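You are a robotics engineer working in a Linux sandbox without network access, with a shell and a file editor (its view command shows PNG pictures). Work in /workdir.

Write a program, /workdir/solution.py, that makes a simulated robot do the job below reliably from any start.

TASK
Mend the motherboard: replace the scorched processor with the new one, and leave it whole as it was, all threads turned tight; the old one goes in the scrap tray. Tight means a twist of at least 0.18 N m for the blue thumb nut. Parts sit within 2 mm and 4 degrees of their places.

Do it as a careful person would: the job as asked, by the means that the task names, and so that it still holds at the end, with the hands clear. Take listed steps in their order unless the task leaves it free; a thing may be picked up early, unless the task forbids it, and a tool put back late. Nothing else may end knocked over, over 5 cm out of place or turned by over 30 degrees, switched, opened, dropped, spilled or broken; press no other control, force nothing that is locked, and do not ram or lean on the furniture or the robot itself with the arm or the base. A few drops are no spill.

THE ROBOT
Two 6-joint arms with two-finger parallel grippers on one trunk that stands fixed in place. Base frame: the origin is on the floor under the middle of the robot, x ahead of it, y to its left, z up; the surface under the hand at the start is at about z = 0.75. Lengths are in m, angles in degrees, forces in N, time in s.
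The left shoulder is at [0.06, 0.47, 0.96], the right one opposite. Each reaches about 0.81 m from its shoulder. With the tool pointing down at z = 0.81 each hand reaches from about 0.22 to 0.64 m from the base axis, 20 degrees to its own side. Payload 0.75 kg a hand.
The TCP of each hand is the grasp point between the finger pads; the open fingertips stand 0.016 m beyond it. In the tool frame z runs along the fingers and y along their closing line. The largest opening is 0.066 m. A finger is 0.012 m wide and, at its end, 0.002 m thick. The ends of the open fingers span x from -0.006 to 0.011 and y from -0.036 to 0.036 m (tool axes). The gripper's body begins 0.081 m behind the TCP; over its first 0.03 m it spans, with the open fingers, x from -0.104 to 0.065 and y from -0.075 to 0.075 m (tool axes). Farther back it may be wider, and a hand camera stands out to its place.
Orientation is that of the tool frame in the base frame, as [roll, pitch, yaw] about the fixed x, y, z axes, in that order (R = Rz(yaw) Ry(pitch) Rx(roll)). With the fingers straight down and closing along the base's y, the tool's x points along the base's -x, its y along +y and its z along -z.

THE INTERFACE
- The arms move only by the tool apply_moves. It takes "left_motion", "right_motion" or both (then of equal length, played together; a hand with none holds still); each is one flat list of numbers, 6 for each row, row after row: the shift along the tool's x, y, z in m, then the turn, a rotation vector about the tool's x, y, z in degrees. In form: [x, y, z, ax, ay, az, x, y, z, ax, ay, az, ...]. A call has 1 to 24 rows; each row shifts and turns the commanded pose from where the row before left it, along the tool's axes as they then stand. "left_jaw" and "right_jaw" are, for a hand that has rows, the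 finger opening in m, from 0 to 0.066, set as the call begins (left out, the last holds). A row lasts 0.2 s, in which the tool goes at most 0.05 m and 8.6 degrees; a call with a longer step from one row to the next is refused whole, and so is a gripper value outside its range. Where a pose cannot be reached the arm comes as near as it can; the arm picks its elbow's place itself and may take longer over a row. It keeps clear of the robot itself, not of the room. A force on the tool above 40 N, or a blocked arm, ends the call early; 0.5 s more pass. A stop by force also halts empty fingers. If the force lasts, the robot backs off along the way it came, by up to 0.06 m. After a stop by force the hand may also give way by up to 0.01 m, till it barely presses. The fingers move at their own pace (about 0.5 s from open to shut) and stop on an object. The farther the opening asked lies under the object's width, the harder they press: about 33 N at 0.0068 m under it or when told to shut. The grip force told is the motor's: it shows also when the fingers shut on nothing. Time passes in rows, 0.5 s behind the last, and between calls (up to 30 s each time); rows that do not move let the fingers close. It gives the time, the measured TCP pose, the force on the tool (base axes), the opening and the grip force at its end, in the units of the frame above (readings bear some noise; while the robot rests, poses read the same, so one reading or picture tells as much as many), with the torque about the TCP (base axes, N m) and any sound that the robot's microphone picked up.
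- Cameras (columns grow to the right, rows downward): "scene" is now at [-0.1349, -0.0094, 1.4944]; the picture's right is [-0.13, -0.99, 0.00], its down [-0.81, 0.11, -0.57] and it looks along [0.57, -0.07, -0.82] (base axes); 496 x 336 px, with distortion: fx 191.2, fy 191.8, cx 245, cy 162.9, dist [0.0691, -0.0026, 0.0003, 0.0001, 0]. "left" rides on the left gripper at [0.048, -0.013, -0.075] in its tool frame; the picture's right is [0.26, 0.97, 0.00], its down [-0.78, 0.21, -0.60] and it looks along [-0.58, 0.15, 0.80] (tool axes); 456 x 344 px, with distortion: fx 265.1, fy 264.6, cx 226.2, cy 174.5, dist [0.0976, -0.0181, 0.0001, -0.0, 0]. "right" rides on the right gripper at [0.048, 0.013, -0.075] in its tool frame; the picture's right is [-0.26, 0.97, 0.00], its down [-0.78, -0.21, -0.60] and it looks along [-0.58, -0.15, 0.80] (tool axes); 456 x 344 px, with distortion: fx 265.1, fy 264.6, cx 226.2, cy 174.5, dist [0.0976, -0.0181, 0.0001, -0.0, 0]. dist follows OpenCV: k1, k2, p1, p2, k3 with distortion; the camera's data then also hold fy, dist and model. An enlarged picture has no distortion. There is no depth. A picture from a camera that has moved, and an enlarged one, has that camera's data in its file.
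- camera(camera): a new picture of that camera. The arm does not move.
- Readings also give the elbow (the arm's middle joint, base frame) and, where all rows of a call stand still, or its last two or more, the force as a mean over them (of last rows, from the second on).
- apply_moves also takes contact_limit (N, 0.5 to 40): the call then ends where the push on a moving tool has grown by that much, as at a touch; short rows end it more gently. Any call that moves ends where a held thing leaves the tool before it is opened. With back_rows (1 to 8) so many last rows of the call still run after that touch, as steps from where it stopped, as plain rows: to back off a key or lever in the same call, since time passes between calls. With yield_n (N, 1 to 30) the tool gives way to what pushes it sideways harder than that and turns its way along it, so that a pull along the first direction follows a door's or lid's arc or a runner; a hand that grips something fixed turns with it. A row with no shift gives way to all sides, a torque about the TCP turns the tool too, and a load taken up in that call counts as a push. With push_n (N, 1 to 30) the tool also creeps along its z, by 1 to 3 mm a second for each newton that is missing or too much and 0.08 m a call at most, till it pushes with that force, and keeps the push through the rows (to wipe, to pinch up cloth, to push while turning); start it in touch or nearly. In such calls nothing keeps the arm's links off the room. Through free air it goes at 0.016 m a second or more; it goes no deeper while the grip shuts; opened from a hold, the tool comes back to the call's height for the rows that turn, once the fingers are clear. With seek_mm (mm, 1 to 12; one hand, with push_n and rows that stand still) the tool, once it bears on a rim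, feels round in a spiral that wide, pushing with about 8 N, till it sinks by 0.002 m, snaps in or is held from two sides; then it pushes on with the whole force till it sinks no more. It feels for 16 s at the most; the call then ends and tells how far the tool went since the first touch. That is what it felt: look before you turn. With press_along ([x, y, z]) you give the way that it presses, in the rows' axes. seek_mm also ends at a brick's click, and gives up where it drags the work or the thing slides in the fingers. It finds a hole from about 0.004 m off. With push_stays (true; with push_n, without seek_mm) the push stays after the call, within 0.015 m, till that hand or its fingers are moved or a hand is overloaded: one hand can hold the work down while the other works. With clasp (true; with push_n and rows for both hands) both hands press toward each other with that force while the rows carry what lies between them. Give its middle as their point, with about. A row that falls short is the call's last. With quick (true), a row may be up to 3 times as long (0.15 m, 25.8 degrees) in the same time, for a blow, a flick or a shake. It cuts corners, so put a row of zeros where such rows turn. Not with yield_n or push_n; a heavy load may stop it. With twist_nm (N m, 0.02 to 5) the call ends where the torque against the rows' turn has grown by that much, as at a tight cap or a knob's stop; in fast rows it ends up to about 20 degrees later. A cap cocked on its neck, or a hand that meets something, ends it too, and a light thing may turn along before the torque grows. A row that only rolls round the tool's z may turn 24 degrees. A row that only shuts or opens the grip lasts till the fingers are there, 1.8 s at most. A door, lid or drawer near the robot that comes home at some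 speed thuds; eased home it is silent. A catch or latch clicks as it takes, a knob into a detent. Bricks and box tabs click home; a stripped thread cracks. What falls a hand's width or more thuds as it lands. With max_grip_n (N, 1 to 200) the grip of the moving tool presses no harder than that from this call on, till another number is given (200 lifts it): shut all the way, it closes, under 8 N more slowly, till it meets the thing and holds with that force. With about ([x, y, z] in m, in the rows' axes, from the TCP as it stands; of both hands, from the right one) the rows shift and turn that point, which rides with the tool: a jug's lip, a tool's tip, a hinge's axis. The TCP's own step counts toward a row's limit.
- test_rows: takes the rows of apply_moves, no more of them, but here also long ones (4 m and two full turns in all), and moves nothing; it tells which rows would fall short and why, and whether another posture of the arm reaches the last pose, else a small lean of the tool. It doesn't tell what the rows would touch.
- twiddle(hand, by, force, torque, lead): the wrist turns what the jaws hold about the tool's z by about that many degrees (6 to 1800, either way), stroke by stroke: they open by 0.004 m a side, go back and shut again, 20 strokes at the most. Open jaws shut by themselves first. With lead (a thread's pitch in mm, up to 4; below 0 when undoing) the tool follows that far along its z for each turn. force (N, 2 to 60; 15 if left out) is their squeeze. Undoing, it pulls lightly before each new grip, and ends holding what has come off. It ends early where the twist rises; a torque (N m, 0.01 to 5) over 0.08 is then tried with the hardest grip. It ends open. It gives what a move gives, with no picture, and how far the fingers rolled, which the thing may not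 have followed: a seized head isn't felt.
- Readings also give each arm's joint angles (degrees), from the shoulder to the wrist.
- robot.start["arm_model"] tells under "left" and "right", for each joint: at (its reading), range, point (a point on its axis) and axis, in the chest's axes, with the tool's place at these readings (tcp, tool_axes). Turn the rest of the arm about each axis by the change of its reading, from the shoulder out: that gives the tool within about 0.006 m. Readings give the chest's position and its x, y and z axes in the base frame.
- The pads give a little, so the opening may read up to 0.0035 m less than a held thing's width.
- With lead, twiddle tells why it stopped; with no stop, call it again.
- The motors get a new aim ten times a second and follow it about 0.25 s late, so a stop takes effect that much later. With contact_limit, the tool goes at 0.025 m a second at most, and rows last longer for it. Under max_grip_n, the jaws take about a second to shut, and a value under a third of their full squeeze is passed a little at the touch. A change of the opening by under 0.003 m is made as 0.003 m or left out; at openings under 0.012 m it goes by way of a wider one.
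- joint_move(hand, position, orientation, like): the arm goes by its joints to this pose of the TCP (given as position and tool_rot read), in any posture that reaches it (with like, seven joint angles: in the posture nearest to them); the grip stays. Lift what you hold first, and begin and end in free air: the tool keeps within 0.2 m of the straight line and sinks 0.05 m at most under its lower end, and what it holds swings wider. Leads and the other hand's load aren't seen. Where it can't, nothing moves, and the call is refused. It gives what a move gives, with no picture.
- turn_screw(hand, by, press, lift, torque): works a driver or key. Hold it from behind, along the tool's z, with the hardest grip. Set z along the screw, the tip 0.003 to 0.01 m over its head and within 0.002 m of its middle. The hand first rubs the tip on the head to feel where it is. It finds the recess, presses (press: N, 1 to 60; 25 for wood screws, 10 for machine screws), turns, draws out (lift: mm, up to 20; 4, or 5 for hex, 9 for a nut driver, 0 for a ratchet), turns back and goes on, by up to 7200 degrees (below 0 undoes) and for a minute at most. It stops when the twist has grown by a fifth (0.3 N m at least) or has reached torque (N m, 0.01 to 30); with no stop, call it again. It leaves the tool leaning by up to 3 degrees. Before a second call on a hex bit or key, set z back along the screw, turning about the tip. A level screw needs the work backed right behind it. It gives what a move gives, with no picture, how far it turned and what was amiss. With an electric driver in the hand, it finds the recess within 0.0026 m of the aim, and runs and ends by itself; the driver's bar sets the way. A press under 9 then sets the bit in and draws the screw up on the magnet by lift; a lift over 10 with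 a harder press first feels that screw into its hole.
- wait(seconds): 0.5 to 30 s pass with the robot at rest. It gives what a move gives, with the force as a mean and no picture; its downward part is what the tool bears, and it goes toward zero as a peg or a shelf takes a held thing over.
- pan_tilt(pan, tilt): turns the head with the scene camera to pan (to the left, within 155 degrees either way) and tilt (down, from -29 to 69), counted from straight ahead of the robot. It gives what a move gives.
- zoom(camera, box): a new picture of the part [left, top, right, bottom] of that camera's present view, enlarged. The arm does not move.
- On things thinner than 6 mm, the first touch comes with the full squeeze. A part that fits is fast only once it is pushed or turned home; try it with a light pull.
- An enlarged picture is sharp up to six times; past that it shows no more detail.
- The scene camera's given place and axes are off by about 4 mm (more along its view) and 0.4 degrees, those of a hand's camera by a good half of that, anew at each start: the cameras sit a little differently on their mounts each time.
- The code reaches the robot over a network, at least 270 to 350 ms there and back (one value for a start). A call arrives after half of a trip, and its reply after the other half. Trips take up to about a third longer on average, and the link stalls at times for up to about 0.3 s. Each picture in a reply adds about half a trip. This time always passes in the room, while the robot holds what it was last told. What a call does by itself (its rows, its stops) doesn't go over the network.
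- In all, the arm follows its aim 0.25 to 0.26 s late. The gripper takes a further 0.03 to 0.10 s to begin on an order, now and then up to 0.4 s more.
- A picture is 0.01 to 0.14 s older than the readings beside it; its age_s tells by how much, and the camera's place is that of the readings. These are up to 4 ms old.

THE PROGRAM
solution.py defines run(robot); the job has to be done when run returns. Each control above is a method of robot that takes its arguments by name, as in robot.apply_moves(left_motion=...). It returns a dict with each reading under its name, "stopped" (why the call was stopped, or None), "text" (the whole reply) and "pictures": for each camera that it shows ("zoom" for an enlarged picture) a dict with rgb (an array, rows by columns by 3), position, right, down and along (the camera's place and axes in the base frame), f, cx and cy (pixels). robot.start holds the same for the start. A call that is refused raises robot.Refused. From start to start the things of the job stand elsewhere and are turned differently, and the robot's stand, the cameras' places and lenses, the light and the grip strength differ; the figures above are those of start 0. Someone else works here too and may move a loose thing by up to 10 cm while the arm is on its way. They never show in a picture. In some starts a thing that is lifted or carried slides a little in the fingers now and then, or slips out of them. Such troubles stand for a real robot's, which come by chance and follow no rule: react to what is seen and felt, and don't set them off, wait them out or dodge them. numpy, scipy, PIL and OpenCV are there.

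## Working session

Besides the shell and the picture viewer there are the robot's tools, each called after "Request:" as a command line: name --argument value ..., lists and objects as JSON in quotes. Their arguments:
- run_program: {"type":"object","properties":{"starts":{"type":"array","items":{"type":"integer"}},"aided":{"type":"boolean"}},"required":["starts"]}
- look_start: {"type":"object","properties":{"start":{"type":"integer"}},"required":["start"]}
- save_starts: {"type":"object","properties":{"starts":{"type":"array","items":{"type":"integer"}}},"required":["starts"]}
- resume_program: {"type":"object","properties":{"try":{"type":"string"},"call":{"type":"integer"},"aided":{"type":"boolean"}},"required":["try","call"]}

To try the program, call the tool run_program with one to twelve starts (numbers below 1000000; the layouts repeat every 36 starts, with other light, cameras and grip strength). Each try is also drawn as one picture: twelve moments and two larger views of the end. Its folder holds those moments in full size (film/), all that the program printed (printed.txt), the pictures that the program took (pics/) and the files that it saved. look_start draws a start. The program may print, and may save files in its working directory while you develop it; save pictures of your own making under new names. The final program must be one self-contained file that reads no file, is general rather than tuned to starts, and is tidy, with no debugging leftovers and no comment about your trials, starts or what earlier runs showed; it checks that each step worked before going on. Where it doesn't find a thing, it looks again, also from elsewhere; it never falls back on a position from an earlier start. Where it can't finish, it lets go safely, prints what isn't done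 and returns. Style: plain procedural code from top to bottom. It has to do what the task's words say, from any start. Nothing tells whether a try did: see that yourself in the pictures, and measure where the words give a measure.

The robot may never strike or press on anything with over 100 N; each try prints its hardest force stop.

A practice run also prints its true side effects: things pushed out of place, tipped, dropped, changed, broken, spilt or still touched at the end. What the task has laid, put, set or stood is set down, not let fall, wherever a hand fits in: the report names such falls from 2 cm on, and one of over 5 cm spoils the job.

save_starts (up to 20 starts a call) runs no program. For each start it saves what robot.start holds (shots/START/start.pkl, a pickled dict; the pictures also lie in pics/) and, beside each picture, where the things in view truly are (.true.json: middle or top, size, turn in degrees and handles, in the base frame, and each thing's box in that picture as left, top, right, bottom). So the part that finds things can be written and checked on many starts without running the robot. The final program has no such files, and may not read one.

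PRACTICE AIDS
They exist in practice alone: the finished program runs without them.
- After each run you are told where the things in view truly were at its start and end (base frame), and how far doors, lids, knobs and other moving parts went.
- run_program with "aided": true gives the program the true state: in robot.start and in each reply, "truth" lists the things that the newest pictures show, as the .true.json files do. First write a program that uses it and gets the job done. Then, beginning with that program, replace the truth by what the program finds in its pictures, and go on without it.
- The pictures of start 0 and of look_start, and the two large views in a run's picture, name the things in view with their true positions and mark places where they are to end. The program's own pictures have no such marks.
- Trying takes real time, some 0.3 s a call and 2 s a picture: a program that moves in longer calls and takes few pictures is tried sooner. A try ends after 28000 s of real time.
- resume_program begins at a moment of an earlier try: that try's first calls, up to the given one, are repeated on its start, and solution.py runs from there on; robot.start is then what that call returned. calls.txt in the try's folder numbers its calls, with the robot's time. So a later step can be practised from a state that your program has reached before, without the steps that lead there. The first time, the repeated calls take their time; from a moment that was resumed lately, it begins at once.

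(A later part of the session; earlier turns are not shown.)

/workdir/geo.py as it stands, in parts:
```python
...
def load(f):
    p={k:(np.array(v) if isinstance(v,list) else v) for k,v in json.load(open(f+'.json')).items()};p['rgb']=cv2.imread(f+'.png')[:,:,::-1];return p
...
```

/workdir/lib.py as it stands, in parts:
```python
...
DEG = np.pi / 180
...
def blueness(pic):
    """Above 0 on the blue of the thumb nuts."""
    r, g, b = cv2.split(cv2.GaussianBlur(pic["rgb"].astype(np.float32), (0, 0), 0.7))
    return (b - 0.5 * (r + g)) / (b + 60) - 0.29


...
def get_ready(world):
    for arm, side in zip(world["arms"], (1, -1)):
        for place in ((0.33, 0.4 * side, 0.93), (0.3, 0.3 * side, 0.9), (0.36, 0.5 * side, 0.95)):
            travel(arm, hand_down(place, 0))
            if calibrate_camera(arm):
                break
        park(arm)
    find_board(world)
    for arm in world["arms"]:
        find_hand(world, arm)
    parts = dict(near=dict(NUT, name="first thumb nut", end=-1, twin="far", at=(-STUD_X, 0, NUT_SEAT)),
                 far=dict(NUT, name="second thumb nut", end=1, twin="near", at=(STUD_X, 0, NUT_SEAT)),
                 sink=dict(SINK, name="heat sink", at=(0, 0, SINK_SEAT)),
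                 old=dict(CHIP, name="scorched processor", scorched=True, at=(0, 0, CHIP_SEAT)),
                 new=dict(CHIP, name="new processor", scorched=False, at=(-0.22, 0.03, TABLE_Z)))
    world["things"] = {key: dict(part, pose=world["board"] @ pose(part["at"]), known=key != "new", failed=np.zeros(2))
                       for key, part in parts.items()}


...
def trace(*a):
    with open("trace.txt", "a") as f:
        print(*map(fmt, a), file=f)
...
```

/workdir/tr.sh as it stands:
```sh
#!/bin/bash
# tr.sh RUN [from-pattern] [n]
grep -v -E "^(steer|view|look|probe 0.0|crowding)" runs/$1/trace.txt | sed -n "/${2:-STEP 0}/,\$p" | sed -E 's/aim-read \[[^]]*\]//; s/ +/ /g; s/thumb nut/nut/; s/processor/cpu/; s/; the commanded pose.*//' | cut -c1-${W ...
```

```bash
cd /workdir; cat > ov.sh <<'EOF'
#!/bin/bash
# compact overview
for r in "$@"; do echo -n "$(basename $r): "; grep -E "^(STEP|UNSCREW|twists|sunk|PICK|INSERT|SET DOWN|START|RETI|search|DONE)|NOTE|turns|started" $r/trace.txt | awk '
/NOTE/{ if (/twist/) printf "t"; else if (/left the tool/) printf " LOST@%d ",$2; else if (/force|push/) printf " FORCE@%d ",$2; else printf " [%s] ", substr($0,8,70); next}
/^STEP/{printf " |%s",$2; next} /turns/{printf "."; next} /^twists/{printf "T"; next} /^sunk/{printf "s"; next} /started/{printf "*"; next}
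/^UNSCREW/{printf " UN%s%d",substr($2,1,1),$3; next} /^SET/{printf " set"; next} /^START/{printf " start"; next} /^INSERT/{printf " ins"; next} /^PICK/{printf " pick"; next} {printf " %s",substr($1,1,4)}'; echo; done
EOF
chmod +x ov.sh; ./ov.sh runs/037*; W=170 ./tr.sh 037_start44 "STEP 4" 50
```

```text
037_start37:  |0 |1 UNr1........ set UNr1........ set |2 pick set |3 pick set |4 pick set pick ins |5 pick ins |6 pick starts*...... [902.4 stopped in row 12 (right hand): the torque grew by the amount as] .T pick starts*..... [1088 stopped in row 10 (right hand): the torque grew by the amount ask] .T. LOST@1154 .T sear RETIT DONE
037_start40:  |0 |1 UNl1........ set UNl1........ set |2 pick set |3 pick set pick set |4 pick set pick ins |5 pick ins set pick ins |6 pick starts*...... [1017 stopped in row 10 (left hand): the torque grew by the amount aske] .T pick starts*...... [1221 stopped in row 10 (left hand): the torque grew by the amount aske] .T RETIT DONE
037_start41:  |0 |1 UNl1........ set UNr1........ set |2 pick set |3 pick set pick set |4 pick pick ins |5 pick ins |6 pick starts*........ FORCE@947 .T pick start set pick start set pick starts*....... LOST@1269 .T RETIT DONE
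037_start43:  |0 |1 UNl1........ set UNr1........ set |2 pick LOST@415  pick set |3 pick set |4 pick set pick ins |5 pick ins |6 pick starts* [877.7 stopped in row 9 (left hand): the torque grew by the amount aske] .T....... LOST@1027 .T sear pick starts*...... [1232 stopped in row 11 (right hand): the torque grew by the amount ask] .T RETIT DONE
037_start44:  |0 |1 UNl1........ set UNr10.............. set |2 pick set |3 pick set |4 pick LOST@701  pick set pick set pick set pick set pick set LOST@985  pick set pick set pick set
037_start47:  |0 |1 UNr25.................... set UNr1........ set |2 pick set |3 pick set |4 pick set pick ins |5 pick ins pick ins pick ins |6 pick starts*................ [1461 stopped in row 23 (right hand): the torque grew by the amount ask] .T. [1534 stopped in row 9 (right hand): the torque grew by the amount aske] .T FORCE@1590 .T pick starts*...... [1792 stopped in row 16 (right hand): the torque grew by the amount ask] .T RETIT DONE
037_start49:  |0 |1 UNl7.............. set UNr1........ set |2 pick set |3 pick set pick set |4 pick set pick ins |5 pick ins |6 pick starts*............. FORCE@1318 . FORCE@1369 . [1441 stopped in row 3 (left hand): the torque grew by the amount asked] .T pick starts*..... [1627 stopped in row 17 (right hand): the torque grew by the amount ask] .T [1676 stopped in row 13 (right hand): the torque grew by the amount ask] .T RETIT DONE
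037_start57:  |0 |1 UNl10.............. set UNr25..................... set |2 pick set |3 pick set pick set |4 pick set pick ins |5 pick ins |6 pick starts*............. [1496 stopped in row 10 (left hand): the torque grew by the amount aske] .T pick set pick starts [1678 stopped in row 22 (left hand): the torque grew by the amount aske] * FORCE@1679 . [1730 stopped in row 16 (left hand): the torque grew by the amount aske] .T. [1804 stopped in row 22 (left hand): the torque grew by the amount aske] .T....... FORCE@1982 .T.... [2148 stopped in row 17 (left hand): the torque grew by the amount aske] .T...... FORCE@2292 .. FORCE@2357 .. FORCE@2425 . FORCE@2479 . [2541 stopped in row 15 (left hand): the torque grew by the amount aske] .T RETIT DONE
037_start59:  |0 |1 UNl1........ set UNr10........... FORCE@412 ... set |2 pick set |3 pick set |4 pick ins |5 pick pick ins |6 pick starts*.. [963 stopped in row 16 (left hand): the torque grew by the amount asked] .T... FORCE@1061 .T pick start FORCE@1168 s* FORCE@1180 ............ [1454 stopped in row 4 (right hand): the torque grew by the amount aske] .T RETIT DONE
037_start61:  |0 |1 UNl16............... FORCE@318 ..... FORCE@450  FORCE@453 ..... set UNr1........ set |2 pick set |3 pick set |4 pick set pick ins |5 pick ins |6 pick pick starts*... [1344 stopped in row 24 (left hand): the torque grew by the amount aske] .T [1405 stopped in row 18 (left hand): the torque grew by the amount aske] .T. [1471 stopped in row 4 (left hand): the torque grew by the amount asked] .T.... [1609 stopped in row 24 (left hand): the torque grew by the amount aske] .T...... [1792 stopped in row 17 (left hand): the torque grew by the amount aske] .T..T.T.T.T.T.T [2161 stopped in row 1 (left hand): the torque grew by the amount asked] .T pick starts*......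 [2355 stopped in row 11 (right hand): the torque grew by the amount ask] .T RETIT DONE
037_start66:  |0 |1 UNl19............... set UNr1........ set |2 pick set |3 pick set pick set LOST@728  pick pick set |4 pick set pick ins |5 pick ins |6 pick starts*................. [1513 stopped in row 9 (left hand): the torque grew by the amount asked] .T pick starts*...... [1728 stopped in row 18 (right hand): the torque grew by the amount ask] .T RETIT DONE
037_start68:  |0 |1 UNl1........ set UNr25................... set |2 pick set |3 pick set pick set |4 pick ins |5 pick ins |6 pick starts*....... FORCE@1139 . FORCE@1198 .T sear pick starts [1310 stopped in row 23 (right hand): the torque grew by the amount ask] * FORCE@1311 .... [1414 stopped in row 23 (right hand): the torque grew by the amount ask] .T. [1495 stopped in row 22 (right hand): the torque grew by the amount ask] .T...... [1654 stopped in row 22 (right hand): the torque grew by the amount ask] .T... [1756 stopped in row 3 (right hand): the torque grew by the amount aske] .T RETIT DONE
STEP 4 fit the new cpu 672.4
board [-0.2 0.1 0.0|0.0 0.0 0.0]
see new cpu 0.9568 <403.1 282.5 768.8 yaw -176.7 tilt 23.1> board <-227.6 111.5 768.8 yaw -115.0 tilt 23.1> hand [-16.47 -5.12 78.38]
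BRING new cpu 88.24 7.044 0.2587 False
PICK new cpu left 1 -16
see new cpu 0.988 <404.9 281.9 766.0 yaw -176.7 tilt 23.7> board <-226.3 112.8 766.0 yaw -115.0 tilt 23.7> hand [-9.15 2.14 30.36]
see new cpu 0.976 <404.8 281.8 765.8 yaw -176.8 tilt 23.4> board <-226.3 112.7 765.8 yaw -115.1 tilt 23.4> hand [-4.93 -0.48 17.2 ]
probe 5.3 -> 5.5 [404.78 281.98 764.79]
see new cpu 0.9102 <404.9 281.9 766.0 yaw -176.8 tilt 22.7> board <-226.3 112.8 766.0 yaw -115.1 tilt 22.7> hand [-0.25 0.14 -1.19]
 shut t 699.2 [-226.36 112.86 764.79] roll -69 F [-0.8, -0.1, -0.2] [-0.03, -0.13, 0.05] 0.0439 33 
 NOTE 701.6 stopped in row 7 (left hand): the held thing left the tool
board [0.2 -0.1 0.0|0.0 0.0 -0.0]
see new cpu 0.9102 <384.8 288.7 759.4 yaw 173.1 tilt 2.9> board <-242.0 98.1 759.4 yaw -125.2 tilt 2.9> hand [ 6.34 -5.69 87.47]
BRING new cpu 63.78 0.9799 0.2592 False
PICK new cpu left 2 1.18
see new cpu 0.966 <384.4 288.4 758.8 yaw 173.0 tilt 0.3> board <-241.9 97.6 758.8 yaw -125.2 tilt 0.3> hand [ 0.17 -0.47 28.25]
see new cpu 0.9932 <384.7 288.5 759.1 yaw 173.0 tilt 0.3> board <-241.9 97.9 759.1 yaw -125.3 tilt 0.3> hand [-1.04 -0.1 16.22]
probe 5.6 -> 3.3 [384.62 288.11 759.56]
probe 2.4 -> 0.2 [385.04 287.8 759.36]
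see new cpu 0.9524 <384.6 288.4 758.8 yaw 172.9 tilt 1.2> board <-241.8 97.8 758.8 yaw -125.4 tilt 1.2> hand [0.52 0.54 0.5 ]
 shut t 735.5 [-240.57 97.89 759.55] roll 20 F [3.6, -3.1, 1.5] [0.11, 0.3, 0.04] 0.0363 33.3 
see new cpu 0.8182 <384.2 286.6 838.6 yaw 172.8 tilt 2.1> board <-240.4 96.6 838.6 yaw -125.4 tilt 2.1> hand [0.33 0.15 0.33]
spot 0.9662 <312.0 272.0 750.0 yaw 135.0 tilt 0.0>
SET DOWN new cpu <312.0 272.0 750.0 yaw 135.0 tilt 0.0>
see new cpu 0.8595 <315.2 269.7 771.0 yaw 135.3 tilt 1.1> board <-258.2 27.8 771.0 yaw -163.0 tilt 1.1> hand [ 0.54 0.15 -0.04]
probe 5.0 -> 5.9 [310.37 273.09 752.8 ]
probe 5.0 -> 3.9 [309.29 273.87 748.93]
probe 5.0 -> -0.0 [309.46 273.92 748.95]
see new cpu 0.9091 <309.2 274.4 749.0 yaw 134.4 tilt 1.6> board <-265.2 24.8 749.0 yaw -163.8 tilt 1.6> hand [ 0.57 0.15 -0.04]
board [-0.2 0.0 0.0|0.0 0.0 0.0]
see new cpu 0.7964 <306.6 276.9 749.2 yaw 134.6 tilt 1.8> board <-268.4 23.9 749.2 yaw -163.7 tilt 1.8> hand [-16.94 -1.82 92.32]
BRING new cpu 387.9 0.4589 0.2587 False
PICK new cpu left 2 1.18
see new cpu 0.9728 <306.4 276.6 750.4 yaw 134.6 tilt 0.4> board <-268.3 23.6 750.4 yaw -163.7 tilt 0.4> hand [ 0.99 -0.5 27.76]
see new cpu 0.9932 <306.3 276.5 750.3 yaw 134.6 tilt 0.4> board <-268.2 23.5 750.3 yaw -163.7 tilt 0.4> hand [ 0.11 0.05 17.32]
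probe 5.4 -> 3.1 [307.6 276.2 750.75]
probe 2.4 -> 0.1 [307.68 276.02 750.66]
see new cpu 0.9184 <306.5 276.7 750.4 yaw 134.3 tilt 1.0> board <-268.4 23.7 750.4 yaw -164.0 tilt 1.0> hand [ 1.34 -0.4 0.27]
 shut t 797.1 [-267.09 24.18 750.76] roll -10 F [-2.1, 1.0, 5.8] [0.16, 0.1, -0.02] 0.0363 32.5 
see new cpu 0.8942 <306.7 276.5 837.8 yaw 134.3 tilt 1.9> board <-268.0 23.8 837.8 yaw -164.0 tilt 1.9> hand [1.29 0.07 2.3 ]
spot 1.085 <316.0 360.0 750.0 yaw 150.0 tilt 0.0>
SET DOWN new cpu <316.0 360.0 750.0 yaw 150.0 tilt 0.0>
see new cpu 0.8667 <316.6 359.4 770.8 yaw 150.0 tilt 0.2> board <-336.3 71.8 770.8 yaw -148.3 tilt 0.2> hand [1.32 0.07 2.24]
probe 5.0 -> 5.2 [313.62 360.08 755.67]
probe 5.0 -> 2.5 [312.82 360.93 753.2 ]
probe 5.0 -> 0.3 [313.11 360.91 752.9 ]
see new cpu 0.9905 <312.1 361.7 750.4 yaw 150.6 tilt 0.9> board <-340.5 69.0 750.4 yaw -147.7 tilt 0.9> hand [1.11 0.16 2.55]
board [0.2 -0.1 0.0|0.0 0.0 -0.0]
see new cpu 0.8144 <311.9 359.6 750.9 yaw 150.3 tilt 0.9> board <-338.9 67.4 750.9 yaw -148.0 tilt 0.9> hand [-18.09 -1.62 92.42]
BRING new cpu 385.8 0.2911 0.2596 False
```

```bash
cd /workdir && grep -E "crowding|BRING new" runs/037_start44/trace.txt | tail -16 | paste - -; for x in 37:1154 41:947 41:1269 43:1027 59:1061 68:1139 68:1198; do r=${x%:*}; t=${x#*:}; echo == $x; grep -v -E "^(steer|view|probe)" runs/037_start$r/trace.txt | grep -B2 -A5 "NOTE $t" | sed -E 's/ +/ /g; s/; the commanded.*//;s/stopped in //' | cut -c1-190; done
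```

```text
crowding 0.01587 0.3968	BRING new processor 63.78 0.9799 0.2592 False
crowding 0 0	BRING new processor 387.9 0.4589 0.2587 False
crowding 0 0	BRING new processor 385.8 0.2911 0.2596 False
crowding 0 0	BRING new processor 387.8 0.2238 0.2587 False
crowding 0 0	BRING new processor 386.5 0.3236 0.2593 False
crowding 0 0	BRING new processor 388.1 0.3115 0.2586 False
crowding 0 0	BRING new processor 386.4 0.351 0.2593 False
crowding 0 0	BRING new processor 387.8 0.228 0.2587 False
== 37:1154
look 196 [-0.2 -0.0 0.1|-0.1 0.0 -0.0]
 shut t 1151 [ 67.35 -1.17 793.36] aim-read [-3.23 6.01 11.19] roll -148 F [-1.5, -2.0, -0.7] [0.21, 0.13, -0.01] 0.0244 33.2 
 NOTE 1154 row 13 (right hand): the held thing left the tool
 turns 0.41 t 1154 [ 52.87 0.91 795.46] aim-read [0. 0. 0.] roll -11 F [-2.1, -1.3, -0.5] [0.14, -0.28, 0.02] 0 23.3 row 13 (right hand): the held thing left the tool
look 282 [6.2 5.7 0.5|-0.1 -0.4 1.8]
look 249 [-0.1 -0.5 -0.5|0.2 0.1 0.3]
 shut t 1171 [ 67.5 -1.04 791.39] aim-read [-3.21 5.74 10.81] roll -6 F [-1.6, -1.6, -0.3] [0.02, -0.26, -0.04] 0.0248 32.9 
twists [0.19 0.16 0.12 0.14 0.18 0.26 0.23 0.36 0.41] [0.2 0.16 0.12 0.14 0.18 0.26 0.23 0.36 0.41]
== 41:947
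look 208 [-0.0 -0.0 0.1|-0.0 0.0 -0.1]
 shut t 944.1 [-67.08 0.03 793.76] aim-read [ 5.17 3.41 10.64] roll 151 F [-4.4, 5.8, 0.2] [-0.27, -0.09, -0.03] 0.0244 32.9 
 NOTE 947.6 row 14 (left hand): the force on the tool passed its limit at 45 N (the readings are from after the stop)
 turns -1.03 t 947.6 [-79.36 -13.73 793.17] aim-read [0. 0. 0.] roll 17 F [-0.2, 0.9, 5.9] [-0.11, 0.03, -0.26] 0.0127 33.2 row 14 (left hand): the force on the tool passed its limit at 45 N
look 428 [-0.3 -1.5 1.1|0.3 0.1 0.0]
look 305 [0.3 0.3 -0.9|-0.1 -0.2 0.0]
 shut t 965.1 [-66.4 -0.27 793.93] aim-read [4.23 3.3 9.33] roll 11 F [2.5, -3.2, 0.1] [0.26, 0.11, 0.0] 0.0248 33.3 
twists [0.22 0.27 0.22 0.16 0.15 0.1 0.08 0.2 0.25 0.3 0.47 0.39] [0.2 0.26 0.21 0.15 0.14 0.08 0.07 0.19 0.24 0.29 0.48 0.38]
== 41:1269
look 149 [-0.3 0.3 0.1|0.2 -0.1 -0.0]
 shut t 1263 [ 66.65 -0.38 793.93] aim-read [-4.39 4.29 15.35] roll -152 F [2.7, 2.8, -0.8] [0.01, -0.09, 0.01] 0.0248 33 
 NOTE 1269 row 22 (right hand): the held thing left the tool
 turns -0.66 t 1269 [ 85.32 -6.38 793.04] aim-read [0. 0. 0.] roll 147 F [-1.9, -2.2, 2.0] [-0.1, 0.19, 0.0] 0 26 row 22 (right hand): the held thing left the tool
look 286 [0.6 1.2 1.0|-0.0 -0.1 -0.0]
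look 180 [-0.1 -0.3 -0.8|0.0 -0.1 -0.1]
 shut t 1292 [ 66.72 -0.07 790.69] aim-read [-3.66 3.64 15.11] roll -11 F [12.3, 16.6, 2.0] [-0.29, 0.3, 0.03] 0.0242 33 
twists [0.32 0.4 0.49] [0.31 0.39 0.49]
== 43:1027
look 226 [0.0 -0.1 -0.1|-0.0 -0.0 -0.0]
 shut t 1022 [-66.75 0.2 792.51] aim-read [ 4.78 3.6 12.78] roll 150 F [-2.3, 3.4, 0.6] [-0.24, -0.14, 0.0] 0.0245 33.1 
 NOTE 1027 row 14 (left hand): the held thing left the tool
 turns -0.50 t 1027 [-54.74 -2.04 793.36] aim-read [0. 0. 0.] roll -30 F [1.5, -0.8, -1.4] [0.04, 0.14, 0.02] 0 23.2 row 14 (left hand): the held thing left the tool
look 391 [7.4 -6.8 0.5|0.1 -0.3 -2.6]
look 312 [0.4 -0.0 -0.2|0.2 0.2 -0.0]
 shut t 1047 [-66.03 -0.43 792.95] aim-read [ 3.87 4.13 12.09] roll 13 F [2.7, -2.5, 2.5] [0.45, 0.07, -0.03] 0.0248 33.1 
twists [0.19 0.19 0.17 0.17 0.09 0.09 0.22 0.28 0.39 0.43] [0.19 0.19 0.17 0.17 0.09 0.09 0.21 0.28 0.4 0.43]
== 59:1061
look 221 [-0.1 0.2 -0.1|0.1 0.0 0.1]
 shut t 1056 [-66.92 0.22 793.16] aim-read [ 6.1 1.14 13.52] roll 152 F [5.2, -7.9, -0.3] [0.39, 0.06, -0.08] 0.0241 33.2 
 NOTE 1061 row 21 (left hand): the force on the tool passed its limit at 42 N (the readings are from after the stop)
 turns 0.50 t 1061 [-77.41 -14.09 792.77] aim-read [0. 0. 0.] roll -136 F [-2.5, 3.4, 2.5] [0.16, 0.13, -0.13] 0.0101 33.4 row 21 (left hand): the force on the tool passed its limit at 42 N 
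look 415 [0.7 -0.6 0.9|-0.0 0.0 -0.1]
look 292 [-0.4 -0.1 -0.5|0.0 -0.1 -0.0]
 shut t 1084 [-66.42 -0.21 793.03] aim-read [ 5.19 1.42 11.8 ] roll 12 F [-2.5, 2.4, -0.3] [-0.05, -0.07, 0.02] 0.0248 32.9 
twists [0.26 0.24 0.21 0.17 0.13 0.17 0.24 0.3 0.36 0.38] [0.26 0.24 0.21 0.17 0.13 0.17 0.24 0.3 0.36 0.38]
== 68:1139
 shut t 1128 [-67.34 -0.16 792.37] aim-read [ 5.52 3.79 13.96] roll 148 F [2.6, -1.4, 0.5] [-0.08, 0.24, 0.0] 0.0243 32.9 
 turns 0.17 t 1136 [-69.69 5.57 793.28] aim-read [ 7.69 -2.65 12.67] roll -151 F [4.9, -3.0, -0.9] [0.11, 0.22, 0.2] 0.0166 33 
 NOTE 1139 row 12 (left hand): the force on the tool passed its limit at 59 N (the readings are from after the stop)
look 325 [5.3 -1.2 0.7|-0.2 -0.1 -2.6]
look 227 [0.0 0.3 -0.6|0.0 0.0 0.1]
 shut t 1160 [-67.46 -0.17 791.05] aim-read [ 5.1 3.66 13.43] roll 151 F [1.4, -0.3, 0.1] [-0.14, 0.14, -0.04] 0.0243 33.3 
 turns -0.66 t 1166 [-69.55 -13.86 790.76] aim-read [ 7.08 16.65 12.85] roll -148 F [-15.8, 10.5, 8.9] [0.0, -0.24, 0.21] 0.0175 33.4 
look 290 [-0.1 0.0 0.6|-0.0 0.1 -0.1]
== 68:1198
look 231 [0.1 -0.1 -0.8|0.1 -0.1 0.1]
 shut t 1193 [-66.55 -0. 792.76] aim-read [ 4.44 4. 12.66] roll 151 F [8.2, -8.1, 1.4] [0.44, 0.2, -0.02] 0.0245 32.8 
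 NOTE 1198 row 13 (left hand): the force on the tool passed its limit at 43 N (the readings are from after the stop)
 turns -0.98 t 1198 [-70.03 -15.2 792.59] aim-read [0. 0. 0.] roll 35 F [-5.4, 4.7, 2.9] [-0.15, -0.24, -0.16] 0.0187 33.3 row 13 (left hand): the force on the tool passed its limit at 43 N 
look 354 [-0.1 -1.3 0.9|0.0 -0.2 -0.0]
look 257 [0.5 -0.1 -0.3|0.1 0.1 0.0]
 shut t 1216 [-66.68 -0.3 792.24] aim-read [ 3.87 4.18 12.01] roll 11 F [-2.7, 2.9, -0.4] [-0.16, -0.18, -0.04] 0.0248 33.7 
twists [0.2 0.21 0.18 0.15 0.12 0.11 0.18 0.24 0.34 0.36] [0.2 0.21 0.18 0.15 0.12 0.11 0.18 0.24 0.34 0.36]
```

```bash
cd /workdir && for x in 47:1590 49:1318 49:1369 57:1679 57:1982 57:2292 57:2357 59:412 59:1168 59:1180 61:318 61:450 61:453 68:1311; do r=${x%:*}; t=${x#*:}; echo == $x; grep -v -E "^(view|look)" runs/037_start$r/trace.txt | grep -B1 -A1 "NOTE $t" | sed -E 's/ +/ /g; s/; the commanded.*//;s/stopped in //; s/\(the readings.*//; s/\((left|right) hand.*limit//; s/aim-read \[0. 0. 0.\]//' | cut -c1-130; done; python3 - <<'EOF'
from lib import *
w=pickle.load(open('runs/037_start57/s1.pkl','rb'));a=w['arms'][0];p=a['pivots']
print(p, norm(p[2]-p[1])+norm(p[4]-p[2]), a['limits']/DEG)
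EOF
```

```text
== 47:1590
 shut t 1585 [-65.34 -0.8 789.56] aim-read [-3.08 4.92 16.49] roll -76 F [-8.7, -5.3, -0.3] [0.25, -0.1, -0.1] 0.0247 33.3 
 NOTE 1590 row 16  at 40 N 
 turns -0.48 t 1590 [-65.22 -6.15 790.27]  roll 31 F [9.4, 11.0, 0.8] [-0.18, 0.05, -0.33] 0.024 32.7 row 16  at 40 N 
== 49:1318
 turns 0.22 t 1316 [-60.73 -1.26 797.93] aim-read [-1.85 6.54 19.59] roll -84 F [17.0, -18.7, -3.6] [0.0, 0.23, 0.08] 0.0238 33.1 
 NOTE 1318 row 5  at 40 N 
steer [5.1 12.6 -12.7|-0.7 2.1 140.7] [-18.03 -6.82 528.1 ] 1318
== 49:1369
 turns 2.70 t 1366 [-59.09 -4.77 794.59] aim-read [-4.58 11.24 17.87] roll -94 F [-0.8, -0.5, 0.2] [0.23, 0.42, -0.13] 0.023 33 
 NOTE 1369 row 7  at 40 N 
steer [22.6 2.8 6.9|-4.5 2.4 -145.4] [ -24.44 -0.83 -536.24] 1369
== 57:1679
 started -111 t 1678 [ 67.48 2.13 800.08]  roll -71 F [-1.2, 1.1, 0.6] [0.01, -0.12, 0.02] 0.0244 33.2 row 22 (left hand): the tor
 NOTE 1679 row 3  at 40 N 
probe -9.0 -> 0.0 [463.68 -1.33 800.08]
== 57:1982
 shut t 1976 [ 62.96 -4.09 790.98] aim-read [ 7.46 9.87 19.43] roll 65 F [-1.5, -1.4, 2.3] [0.06, 0.23, 0.14] 0.0244 32.5 
 NOTE 1982 row 18  at 40 N 
 turns 2.00 t 1982 [ 64.42 -0.91 795.24]  roll -58 F [11.6, -7.9, 4.5] [0.09, 0.15, -0.13] 0.0244 33.2 row 18  at 40 N 
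== 57:2292
 turns 1.81 t 2287 [ 57.44 0.08 797.35] aim-read [10.03 5.38 13.15] roll -70 F [-11.8, 13.7, 4.4] [-0.23, -0.16, 0.09] 0.0215 32.9
 NOTE 2292 row 12  at 40 N 
steer [12.4 -11.8 2.3|-1.0 -3.9 40.2] [ -6.34 -17.24 156.81] 2292
== 57:2357
 turns 1.33 t 2353 [ 57.8 0.11 798.75] aim-read [ 8.94 4.45 11.86] roll -70 F [5.6, -0.6, 6.9] [0.15, 0.22, -0.04] 0.0215 32.5 
 NOTE 2357 row 12  at 40 N 
steer [12.5 -12.5 1.2|-1.3 -4.0 42.9] [ -5.93 -18.45 166.9 ] 2357
== 59:412
 turns 4.89 t 410.9 [ 68.99 -0.3 796.45] aim-read [-3.15 4.91 17.13] roll -83 F [13.3, 13.1, 0.8] [-0.4, 0.02, 0.0] 0.0248 32.5 
 NOTE 412.7 row 5  at 40 N 
probe -9.0 -> -0.2 [474.06 -54.64 796.66]
== 59:1168
steer [-0.5 -0.6 -0.2|0.2 0.1 0.0] [-0.15 0.73 0.03] 1166
 NOTE 1168 row 4  at 40 N 
probe 9.7 -> 5.8 [472.9 -53.9 795.19]
== 59:1180
 started -170 t 1179 [ 64.44 0.17 797.01] aim-read [-0.97 4.06 12.02] roll 93 F [-4.2, -5.5, -11.0] [-0.02, 0.0, 0.08] 0.0245 33.3
 NOTE 1180 row 3  at 40 N 
probe -9.0 -> 0.1 [471.52 -51.68 796.92]
== 61:318
 turns 5.84 t 316.3 [-67.32 2.96 799.21] aim-read [10.2 -1.59 14.33] roll 77 F [8.2, -11.4, 5.6] [0.37, 0.26, 0.03] 0.0244 31.9 
 NOTE 318.3 row 5  at 40 N 
probe -9.0 -> -0.1 [470.18 18.66 799.31]
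== 61:450
steer [-0.3 -3.9 7.3|-0.8 -0.4 0.3] [ 3.04 -0.51 0.45] 448.5
 NOTE 450.5 row 5  at 40 N 
steer [-0.3 -4.0 7.5|-0.6 -0.4 0.0] [ 3.15 -0.54 -0.47] 450.5
== 61:453
 shut t 451.7 [-70.36 0.73 789.58] aim-read [-0.09 -0.07 -0. ] roll -81 F [18.1, -18.0, 0.7] [0.17, 0.14, -0.06] 0.0244 32.2 
 NOTE 453.2 row 4  at 40 N 
 turns 7.84 t 453.2 [-70.62 0.57 790.19]  roll -77 F [-13.9, 13.6, -0.2] [-0.09, -0.32, 0.1] 0.0244 32.1 row 4  at 40 N 
== 68:1311
 started -121 t 1310 [ 69.72 1.69 793.47]  roll 75 F [-8.1, -13.0, -1.2] [0.36, -0.2, 0.16] 0.0247 32.8 row 23 (right hand): the t
 NOTE 1311 row 3  at 40 N 
probe -9.0 -> 0.0 [473.14 -5.45 793.47]
[[0.06 0.47 0.91]
 [0.06 0.47 0.96]
 [0.15 0.39 1.24]
 [0.3  0.25 1.2 ]
 [0.37 0.19 1.19]
 [0.37 0.19 1.08]] 0.6058829823431455 [[-175.  175.]
 [-104.   70.]
 [   2.  178.]
 [-175.  175.]
 [-105.  126.]
 [-175.  175.]]
```

```bash
cd /workdir && f() { grep -v -E "^(view.*None|steer|probe|board|crowd|spot)" runs/037_start$1/trace.txt | sed -n "/$2/,/$3/p" | grep -v "^view.*True" | sed -E 's/ +/ /g; s/; the commanded.*//;s/stopped in //; s/<[^>]*> board//; s/aim-read \[[^]]*\]//; s/heat sink/sink/; s/thumb nut//' | cut -c1-130; }; f 40 "INSERT heat" "STEP 6" | head -32; echo; f 47 "INSERT heat" "STEP 6" | grep -B4 -E "^(BRING|STEP)"; echo; f 41 "PICK second" "sunk" | grep -A7 "^START" | head -18
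```

```text
INSERT sink
view 120 755.1 False
view 121 758.2 False
see sink 0.8992  <-3.1 0.1 808.8 yaw 0.1 tilt 0.5> hand [ 0.32 0.31 13.2 ]
SET DOWN sink <536.0 368.0 750.0 yaw -75.0 tilt 0.0>
view 123 763.3 False
view 124 767 False
see sink 0.8923  <-124.7 247.1 769.4 yaw -24.8 tilt 0.2> hand [ 0.29 0.32 13.28]
see sink 0.9385  <-127.0 245.6 751.4 yaw -24.6 tilt 0.7> hand [ 0.24 0.32 13.29]
view 129 791.3 False
view 130 791.3 False
see sink 0.8589  <-120.6 244.4 751.3 yaw -23.9 tilt 0.2> hand [-22.79 -6.62 97.65]
BRING sink 1.141 1.141 0.1818 True
PICK sink left 0 1.18
see sink 0.9755  <-121.8 246.0 752.0 yaw -23.5 tilt 0.5> hand [ 2.51 1.84 57.75]
see sink 0.9818  <-121.4 245.4 751.7 yaw -23.3 tilt 0.4> hand [ 0.61 0.18 46.82]
see sink 0.9  <-122.0 246.0 751.7 yaw -23.2 tilt 0.7> hand [ 0.17 1.09 12.36]
 shut t 808.7 [-122.06 244.9 764.27]  roll -65 F [4.5, -0.9, 0.1] [0.1, 0.26, -0.04] 0.0535 33 
see sink 0.8651  <-124.5 243.0 825.9 yaw -23.4 tilt 0.9> hand [ 0.26 -0.07 12.39]
INSERT sink
look 31 [-1.3 -0.6 -1.3|-0.0 0.1 -0.1]
look 34 [-0.2 0.2 -0.2|-0.1 0.1 -0.3]
see sink 0.8889  <-1.3 0.2 806.2 yaw -0.3 tilt 0.4> hand [ 0.3 -0.02 12.4 ]
look 38 [0.0 -0.2 -0.5|-0.1 0.2 -0.1]
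look 56 [0.1 0.3 0.1|-0.2 0.2 -0.0]
see sink 0.8889  <0.7 0.0 791.1 yaw -0.1 tilt 0.5> hand [ 0.44 -0.07 12.24]
look 77 [0.1 -0.3 -0.7|0.2 -0.0 -0.0]
see sink 0.8889  <-1.8 -0.4 782.1 yaw -0.1 tilt 0.8> hand [ 0.44 0.07 12.15]
see sink 0.8828  <-1.6 -0.2 779.1 yaw -0.0 tilt 0.5> hand [ 0.11 0.04 12.28]
look 192 [0.2 0.0 1.0|0.2 -0.2 0.2]
see sink 0.9273  <-1.4 -0.3 780.1 yaw -0.0 tilt 0.2> hand [ 1.25 0.21 45.95]
STEP 6 tighten the s 859.8

look 208 [-0.2 -0.2 0.5|-0.2 0.1 -0.0]
see sink 0.6597  <-0.8 -1.1 779.5 yaw -0.1 tilt 6.3> hand [ 7.6 -1.48 48.39]
look 573 [0.4 -0.1 -0.2|0.1 0.1 -0.0]
see sink 0.9198  <-0.4 -1.3 780.0 yaw 0.1 tilt 4.1> hand [-55.68 0.17 71.02]
BRING sink 8.425 6.544 10.69 True
--
look 209 [-0.0 -0.1 0.5|-0.0 0.1 -0.0]
see sink 0.7824  <0.6 -0.6 779.1 yaw -0.1 tilt 5.8> hand [ 6.73 -0.48 47.94]
look 573 [0.5 -0.0 -0.4|0.0 0.1 0.0]
see sink 0.9125  <0.8 -1.1 780.0 yaw 0.3 tilt 3.9> hand [-54.78 -0.45 70.35]
BRING sink 7.537 6.629 10.51 True
--
see sink 0.6853  <-1.7 0.0 783.7 yaw -1.1 tilt 2.6> hand [ 2.57 2.49 14.05]
see sink 0.6875  <-2.4 -0.3 781.7 yaw -1.1 tilt 0.5> hand [ 2.64 2.38 14.22]
look 196 [0.2 -0.0 0.8|-0.0 0.1 -0.1]
see sink 0.7812  <0.3 -0.4 779.7 yaw 0.2 tilt 2.1> hand [ 7.23 -0.47 45.15]
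STEP 6 tighten the s 1105

START NUT 0
SET DOWN second  <384.0 -120.0 750.0 yaw 45.0 tilt 0.0>
look 87 [-0.8 -1.2 0.7|-0.0 0.3 0.1]
look 48 [1.5 2.4 -1.3|-0.2 -0.1 -0.1]
see second  0.9844  <166.4 -51.6 768.8 yaw 126.4 tilt 0.6> hand [-3.23 0.05 1.27]
see second  0.9844  <170.6 -55.9 750.3 yaw 126.6 tilt 0.8> hand [-3.19 0.01 1.23]
look 191 [-0.4 -0.2 -1.1|-0.1 -0.2 0.0]
see second  0.95  <170.8 -57.0 749.1 yaw 126.6 tilt 3.9> hand [-15.73 1.43 99.75]
--
START NUT 0
SET DOWN second  <320.0 -140.0 750.0 yaw 45.0 tilt 0.0>
look 113 [-0.2 -1.0 -1.2|0.0 -0.1 0.3]
look 59 [1.5 1.0 0.1|-0.3 0.1 0.0]
see second  0.9839  <178.9 -116.8 770.9 yaw 126.3 tilt 0.3> hand [-0.44 -0.01 2.98]
see second  0.9839  <181.8 -121.8 749.5 yaw 126.5 tilt 1.5> hand [-0.29 -0.03 2.82]
look 429 [-0.4 -1.7 -0.3|-0.0 0.2 0.2]
see second  0.9375  <182.4 -122.8 749.9 yaw 126.4 tilt 3.6> hand [-19.11 0.75 95.93]
--
```

```bash
cd /workdir && cat > ctx.sh <<'EOF'
#!/bin/bash
# ctx.sh RUN pattern before after
grep -v -E "^(view|${X:-steer|probe|look}|board|crowd|spot)" runs/$1/trace.txt | grep -B${3:-3} -A${4:-3} -E "$2" | sed -E 's/ +/ /g; s/; the commanded.*//;s/stopped in //; s/<[^>]*> board//; s/aim-read \[[^]]*\]//; s/heat sink/sink/; s/thumb nut//; s/processor//; s/\(the readings.*//' | cut -c1-${W:-130}
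EOF
chmod +x ctx.sh; ./ctx.sh 037_start43 "NOTE 415" 2 2; ./ctx.sh 037_start66 "NOTE 728" 3 12; ./ctx.sh 037_start44 "NOTE 985" 3 2; for r in 37 40 41 43 44 47 49 57 59 61 66 68; do echo $r $(sed -n '/STEP 6/,$p' runs/037_start$r/trace.txt | grep -E "turns|^twists|RETI|started" | awk '/started/{printf "|"} /turns/{t=$2} /RETI/{t="R"} /^twists/{gsub(/[][]/," "); n=(NF-1)/2; m=0; for(i=2;i<=n+1;i++){v=$i<$(i+n)?$i:$(i+n); if(v>m)m=v}; printf " %s:%.2f/%d",t,m,n}'); done
```

```text
see sink 0.7305  <-1.0 0.3 779.6 yaw -0.0 tilt 0.1> hand [ 0.81 0.68 12.17]
 shut t 409.9 [ -0.04 0.3 792.57]  roll 55 F [-0.7, 1.6, 0.4] [0.01, 0.06, -0.02] 0.0595 32.9 
 NOTE 415.1 row 8 (left hand): the held thing left the tool
see sink 0.8298  <-0.2 -1.1 780.0 yaw -0.4 tilt 4.7> hand [-29.17 -1.61 72.04]
PICK sink left 1 7
 shut t 719 [ 10.08 -162.41 751.58]  roll 93 F [-0.5, -1.9, 0.5] [-0.03, -0.06, -0.02] 0.0437 32.9 
see scorched  0.9833  <10.5 -161.6 838.4 yaw -10.1 tilt 0.5> hand [-0.02 0.02 -0.35]
SET DOWN scorched  <537.9 -275.6 754.0 yaw 22.1 tilt 0.0>
 NOTE 728.7 row 12 (right hand): the held thing left the tool
see scorched  0.9677  <66.3 -112.1 760.2 yaw 21.6 tilt 25.3> hand [-8.86 47.88 89.89]
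BRING scorched  24.76 22.67 0.7301 True
PICK scorched  right 0 -7
see scorched  0
see scorched  0
see scorched  0.9521  <16.6 -181.5 748.9 yaw 23.5 tilt 3.0> hand [-18.67 4.66 100.73]
BRING scorched  1.648 0.7578 0.7346 True
PICK scorched  right 1 1.18
see scorched  1  <17.1 -182.6 750.5 yaw 23.4 tilt 1.1> hand [ 1.07 0.83 27.24]
see scorched  0.9931  <17.0 -182.9 750.6 yaw 23.4 tilt 0.9> hand [ 1.4 0.45 16.44]
see scorched  1  <17.3 -183.3 750.8 yaw 23.3 tilt 0.9> hand [ 0.09 -0.38 -0.13]
 shut t 829.8 [ 16.57 -183.46 750.66]  roll 62 F [1.8, 3.2, 0.6] [-0.24, 0.04, 0.03] 0.0437 33 
 shut t 976.5 [-317.57 80.82 752.49]  roll -9 F [-2.6, 1.8, 4.4] [-0.26, -0.16, 0.05] 0.0363 33 
see new  0.8926  <-320.0 79.0 839.1 yaw -148.8 tilt 0.5> hand [2.27 0.16 0.42]
SET DOWN new  <300.0 284.0 750.0 yaw 150.0 tilt 0.0>
 NOTE 985.1 row 5 (left hand): the held thing left the tool
see new  0.7904  <-297.2 39.8 749.6 yaw -147.9 tilt 1.7> hand [-13.59 22.26 92.99]
BRING new  388.1 0.3115 0.2586 False
37 | 0.69:0.38/3| 1.62:0.09/14 0.41:0.41/9 R:0.46/3
40 | 0.75:0.45/9| 0.77:0.46/4 R:0.37/9
41 | -1.03:0.47/12| -0.66:0.49/3 R:0.42/12
43 | 5.83:0.08/14 -0.50:0.43/10| 0.75:0.42/9 R:0.39/9
44
47 | 0.14:0.09/14 -0.25:0.31/14 -0.48:0.39/14| 0.44:0.39/11 R:0.35/14
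49 | 2.40:0.42/9| 1.16:0.03/14 0.79:0.37/12 R:0.44/9
57 | 0.15:0.46/11| 5.03:0.01/14 4.41:0.01/14 2.00:0.01/14 3.65:0.00/14 1.75:0.26/14 R:0.43/12
59 | 3.80:0.08/14 0.50:0.38/10| -0.11:0.43/14 R:0.47/11
61 | 3.97:0.03/14 3.72:0.02/14 3.30:0.03/14 1.49:0.00/14 -0.92:0.00/14 -1.65:0.00/14 -2.01:0.00/14 -2.37:0.07/14 -2.73:0.08/14 -3.10:0.05/14 -3.46:0.00/14 -3.82:0.36/14| 0.75:0.46/9 R:0.33/14
66 | -1.19:0.35/12| 0.32:0.45/9 R:0.31/14
68 | -0.98:0.36/10| 4.07:0.07/14 3.39:0.05/14 1.05:0.03/14 -0.00:0.31/14 R:0.47/10
```

```bash
cd /workdir && for r in 37 40 41 43 47 49 57 59 61 66 68; do echo $r $(sed -n '/RETI/,$p' runs/037_start$r/trace.txt | grep -E "^twists" | sed 's/0\././g'); done; grep twists runs/037_start57/trace.txt | tail -2 | head -1| sed 's/0\././g; s/ \+/ /g';  grep twists runs/037_start47/trace.txt | head -3| sed 's/0\././g; s/ \+/ /g'; grep twists runs/037_start61/trace.txt | head -3| sed 's/0\././g; s/ \+/ /g'
```

```text
37 twists [.3 .44 .46] [.28 .45 .47]
40 twists [.15 .13 .09 .1 .17 .23 .25 .38 .33] [.15 .13 .09 .09 .15 .22 .25 .37 .36]
41 twists [.29 .27 .24 .23 .19 .22 .08 .15 .28 .27 .35 .43] [.28 .26 .23 .22 .18 .23 .07 .14 .28 .27 .34 .42]
43 twists [.22 .12 .15 .1 .16 .16 .28 .35 .4 ] [.22 .12 .14 .09 .16 .16 .27 .34 .39]
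47 twists [.18 .26 .22 .36 .41 .45 .44 .31 .35 .29 .26 .25 .22 .24] [.07 .15 .13 .24 .28 .29 .35 .22 .24 .18 .15 .12 .11 .13]
49 twists [.11 .17 .15 .07 .15 .27 .3 .41 .45] [.1 .18 .12 .05 .15 .26 .3 .41 .44]
57 twists [.24 .28 .25 .11 .15 .07 .17 .23 .31 .33 .39 .47] [.2 .24 .21 .08 .11 .05 .12 .2 .25 .26 .33 .43]
59 twists [.2 .27 .16 .19 .12 .15 .18 .3 .28 .38 .48] [.2 .27 .16 .19 .12 .15 .18 .3 .27 .37 .47]
61 twists [.23 .27 .24 .13 .16 .1 .19 .23 .34 .39 .45 .36 .35 .36] [.14 .18 .15 .08 .1 .01 .14 .13 .29 .29 .33 .29 .24 .25]
66 twists [.23 .25 .15 .18 .18 .01 .11 .23 .32 .35 .37 .39 .39 .38] [ .17 .2 .1 .21 .13 -.02 .06 .15 .25 .29 .29 .31 .3 .29]
68 twists [.17 .25 .09 .03 .04 .16 .25 .32 .39 .47] [.18 .25 .09 .03 .04 .16 .25 .32 .39 .47]
twists [.32 .37 .28 .29 .27 .23 .27 .07 .07 .04 .19 .22 .33 .44] [ .17 .26 .19 .2 .17 .14 .15 -.01 -.02 -.06 .04 .08 .17 .24]
twists [.06 .06 .1 .1 .07 .11 .14 .14 .08 .06 .14 .16 .19 .23] [ .02 .01 .09 .02 .01 .09 .05 .05 . -.01 .05 .05 .03 .09]
twists [.24 .27 .23 .19 .21 .13 .16 .05 .11 .15 .17 .28 .36 .39] [ .11 .19 .15 .16 .09 .14 .09 -.01 .01 .08 .08 .16 .23 .31]
twists [.17 .22 .28 .38 .43 .5 .37 .33 .25 .32 .18 .18 .17 .1 ] [ .1 .16 .18 .26 .28 .39 .26 .22 .19 .19 .09 .11 .04 -.02]
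twists [ .03 .04 .06 .01 -.02 .03 .03 .04 . .02 .01 -.03 .02 .01] [-.02 -.08 -.07 -.1 -.13 -.07 -.05 .03 -.1 -.03 -.08 -.11 -.07 -.11]
twists [ .06 -.02 .05 -.03 -.02 -.01 .03 . -.01 . -.01 .04 .03 .01] [ .02 -.04 -.09 -.13 -.05 -.12 -.08 -.07 -.11 -.1 -.1 -.08 -.07 -.05]
twists [ .04 . .01 . -.02 -.04 -.01 -.01 .01 -.04 .02 -.02 .03 .05] [ .03 . -.11 -.12 -.15 -.17 -.12 -.11 -.09 -.15 -.08 -.11 -.07 -.09]
```

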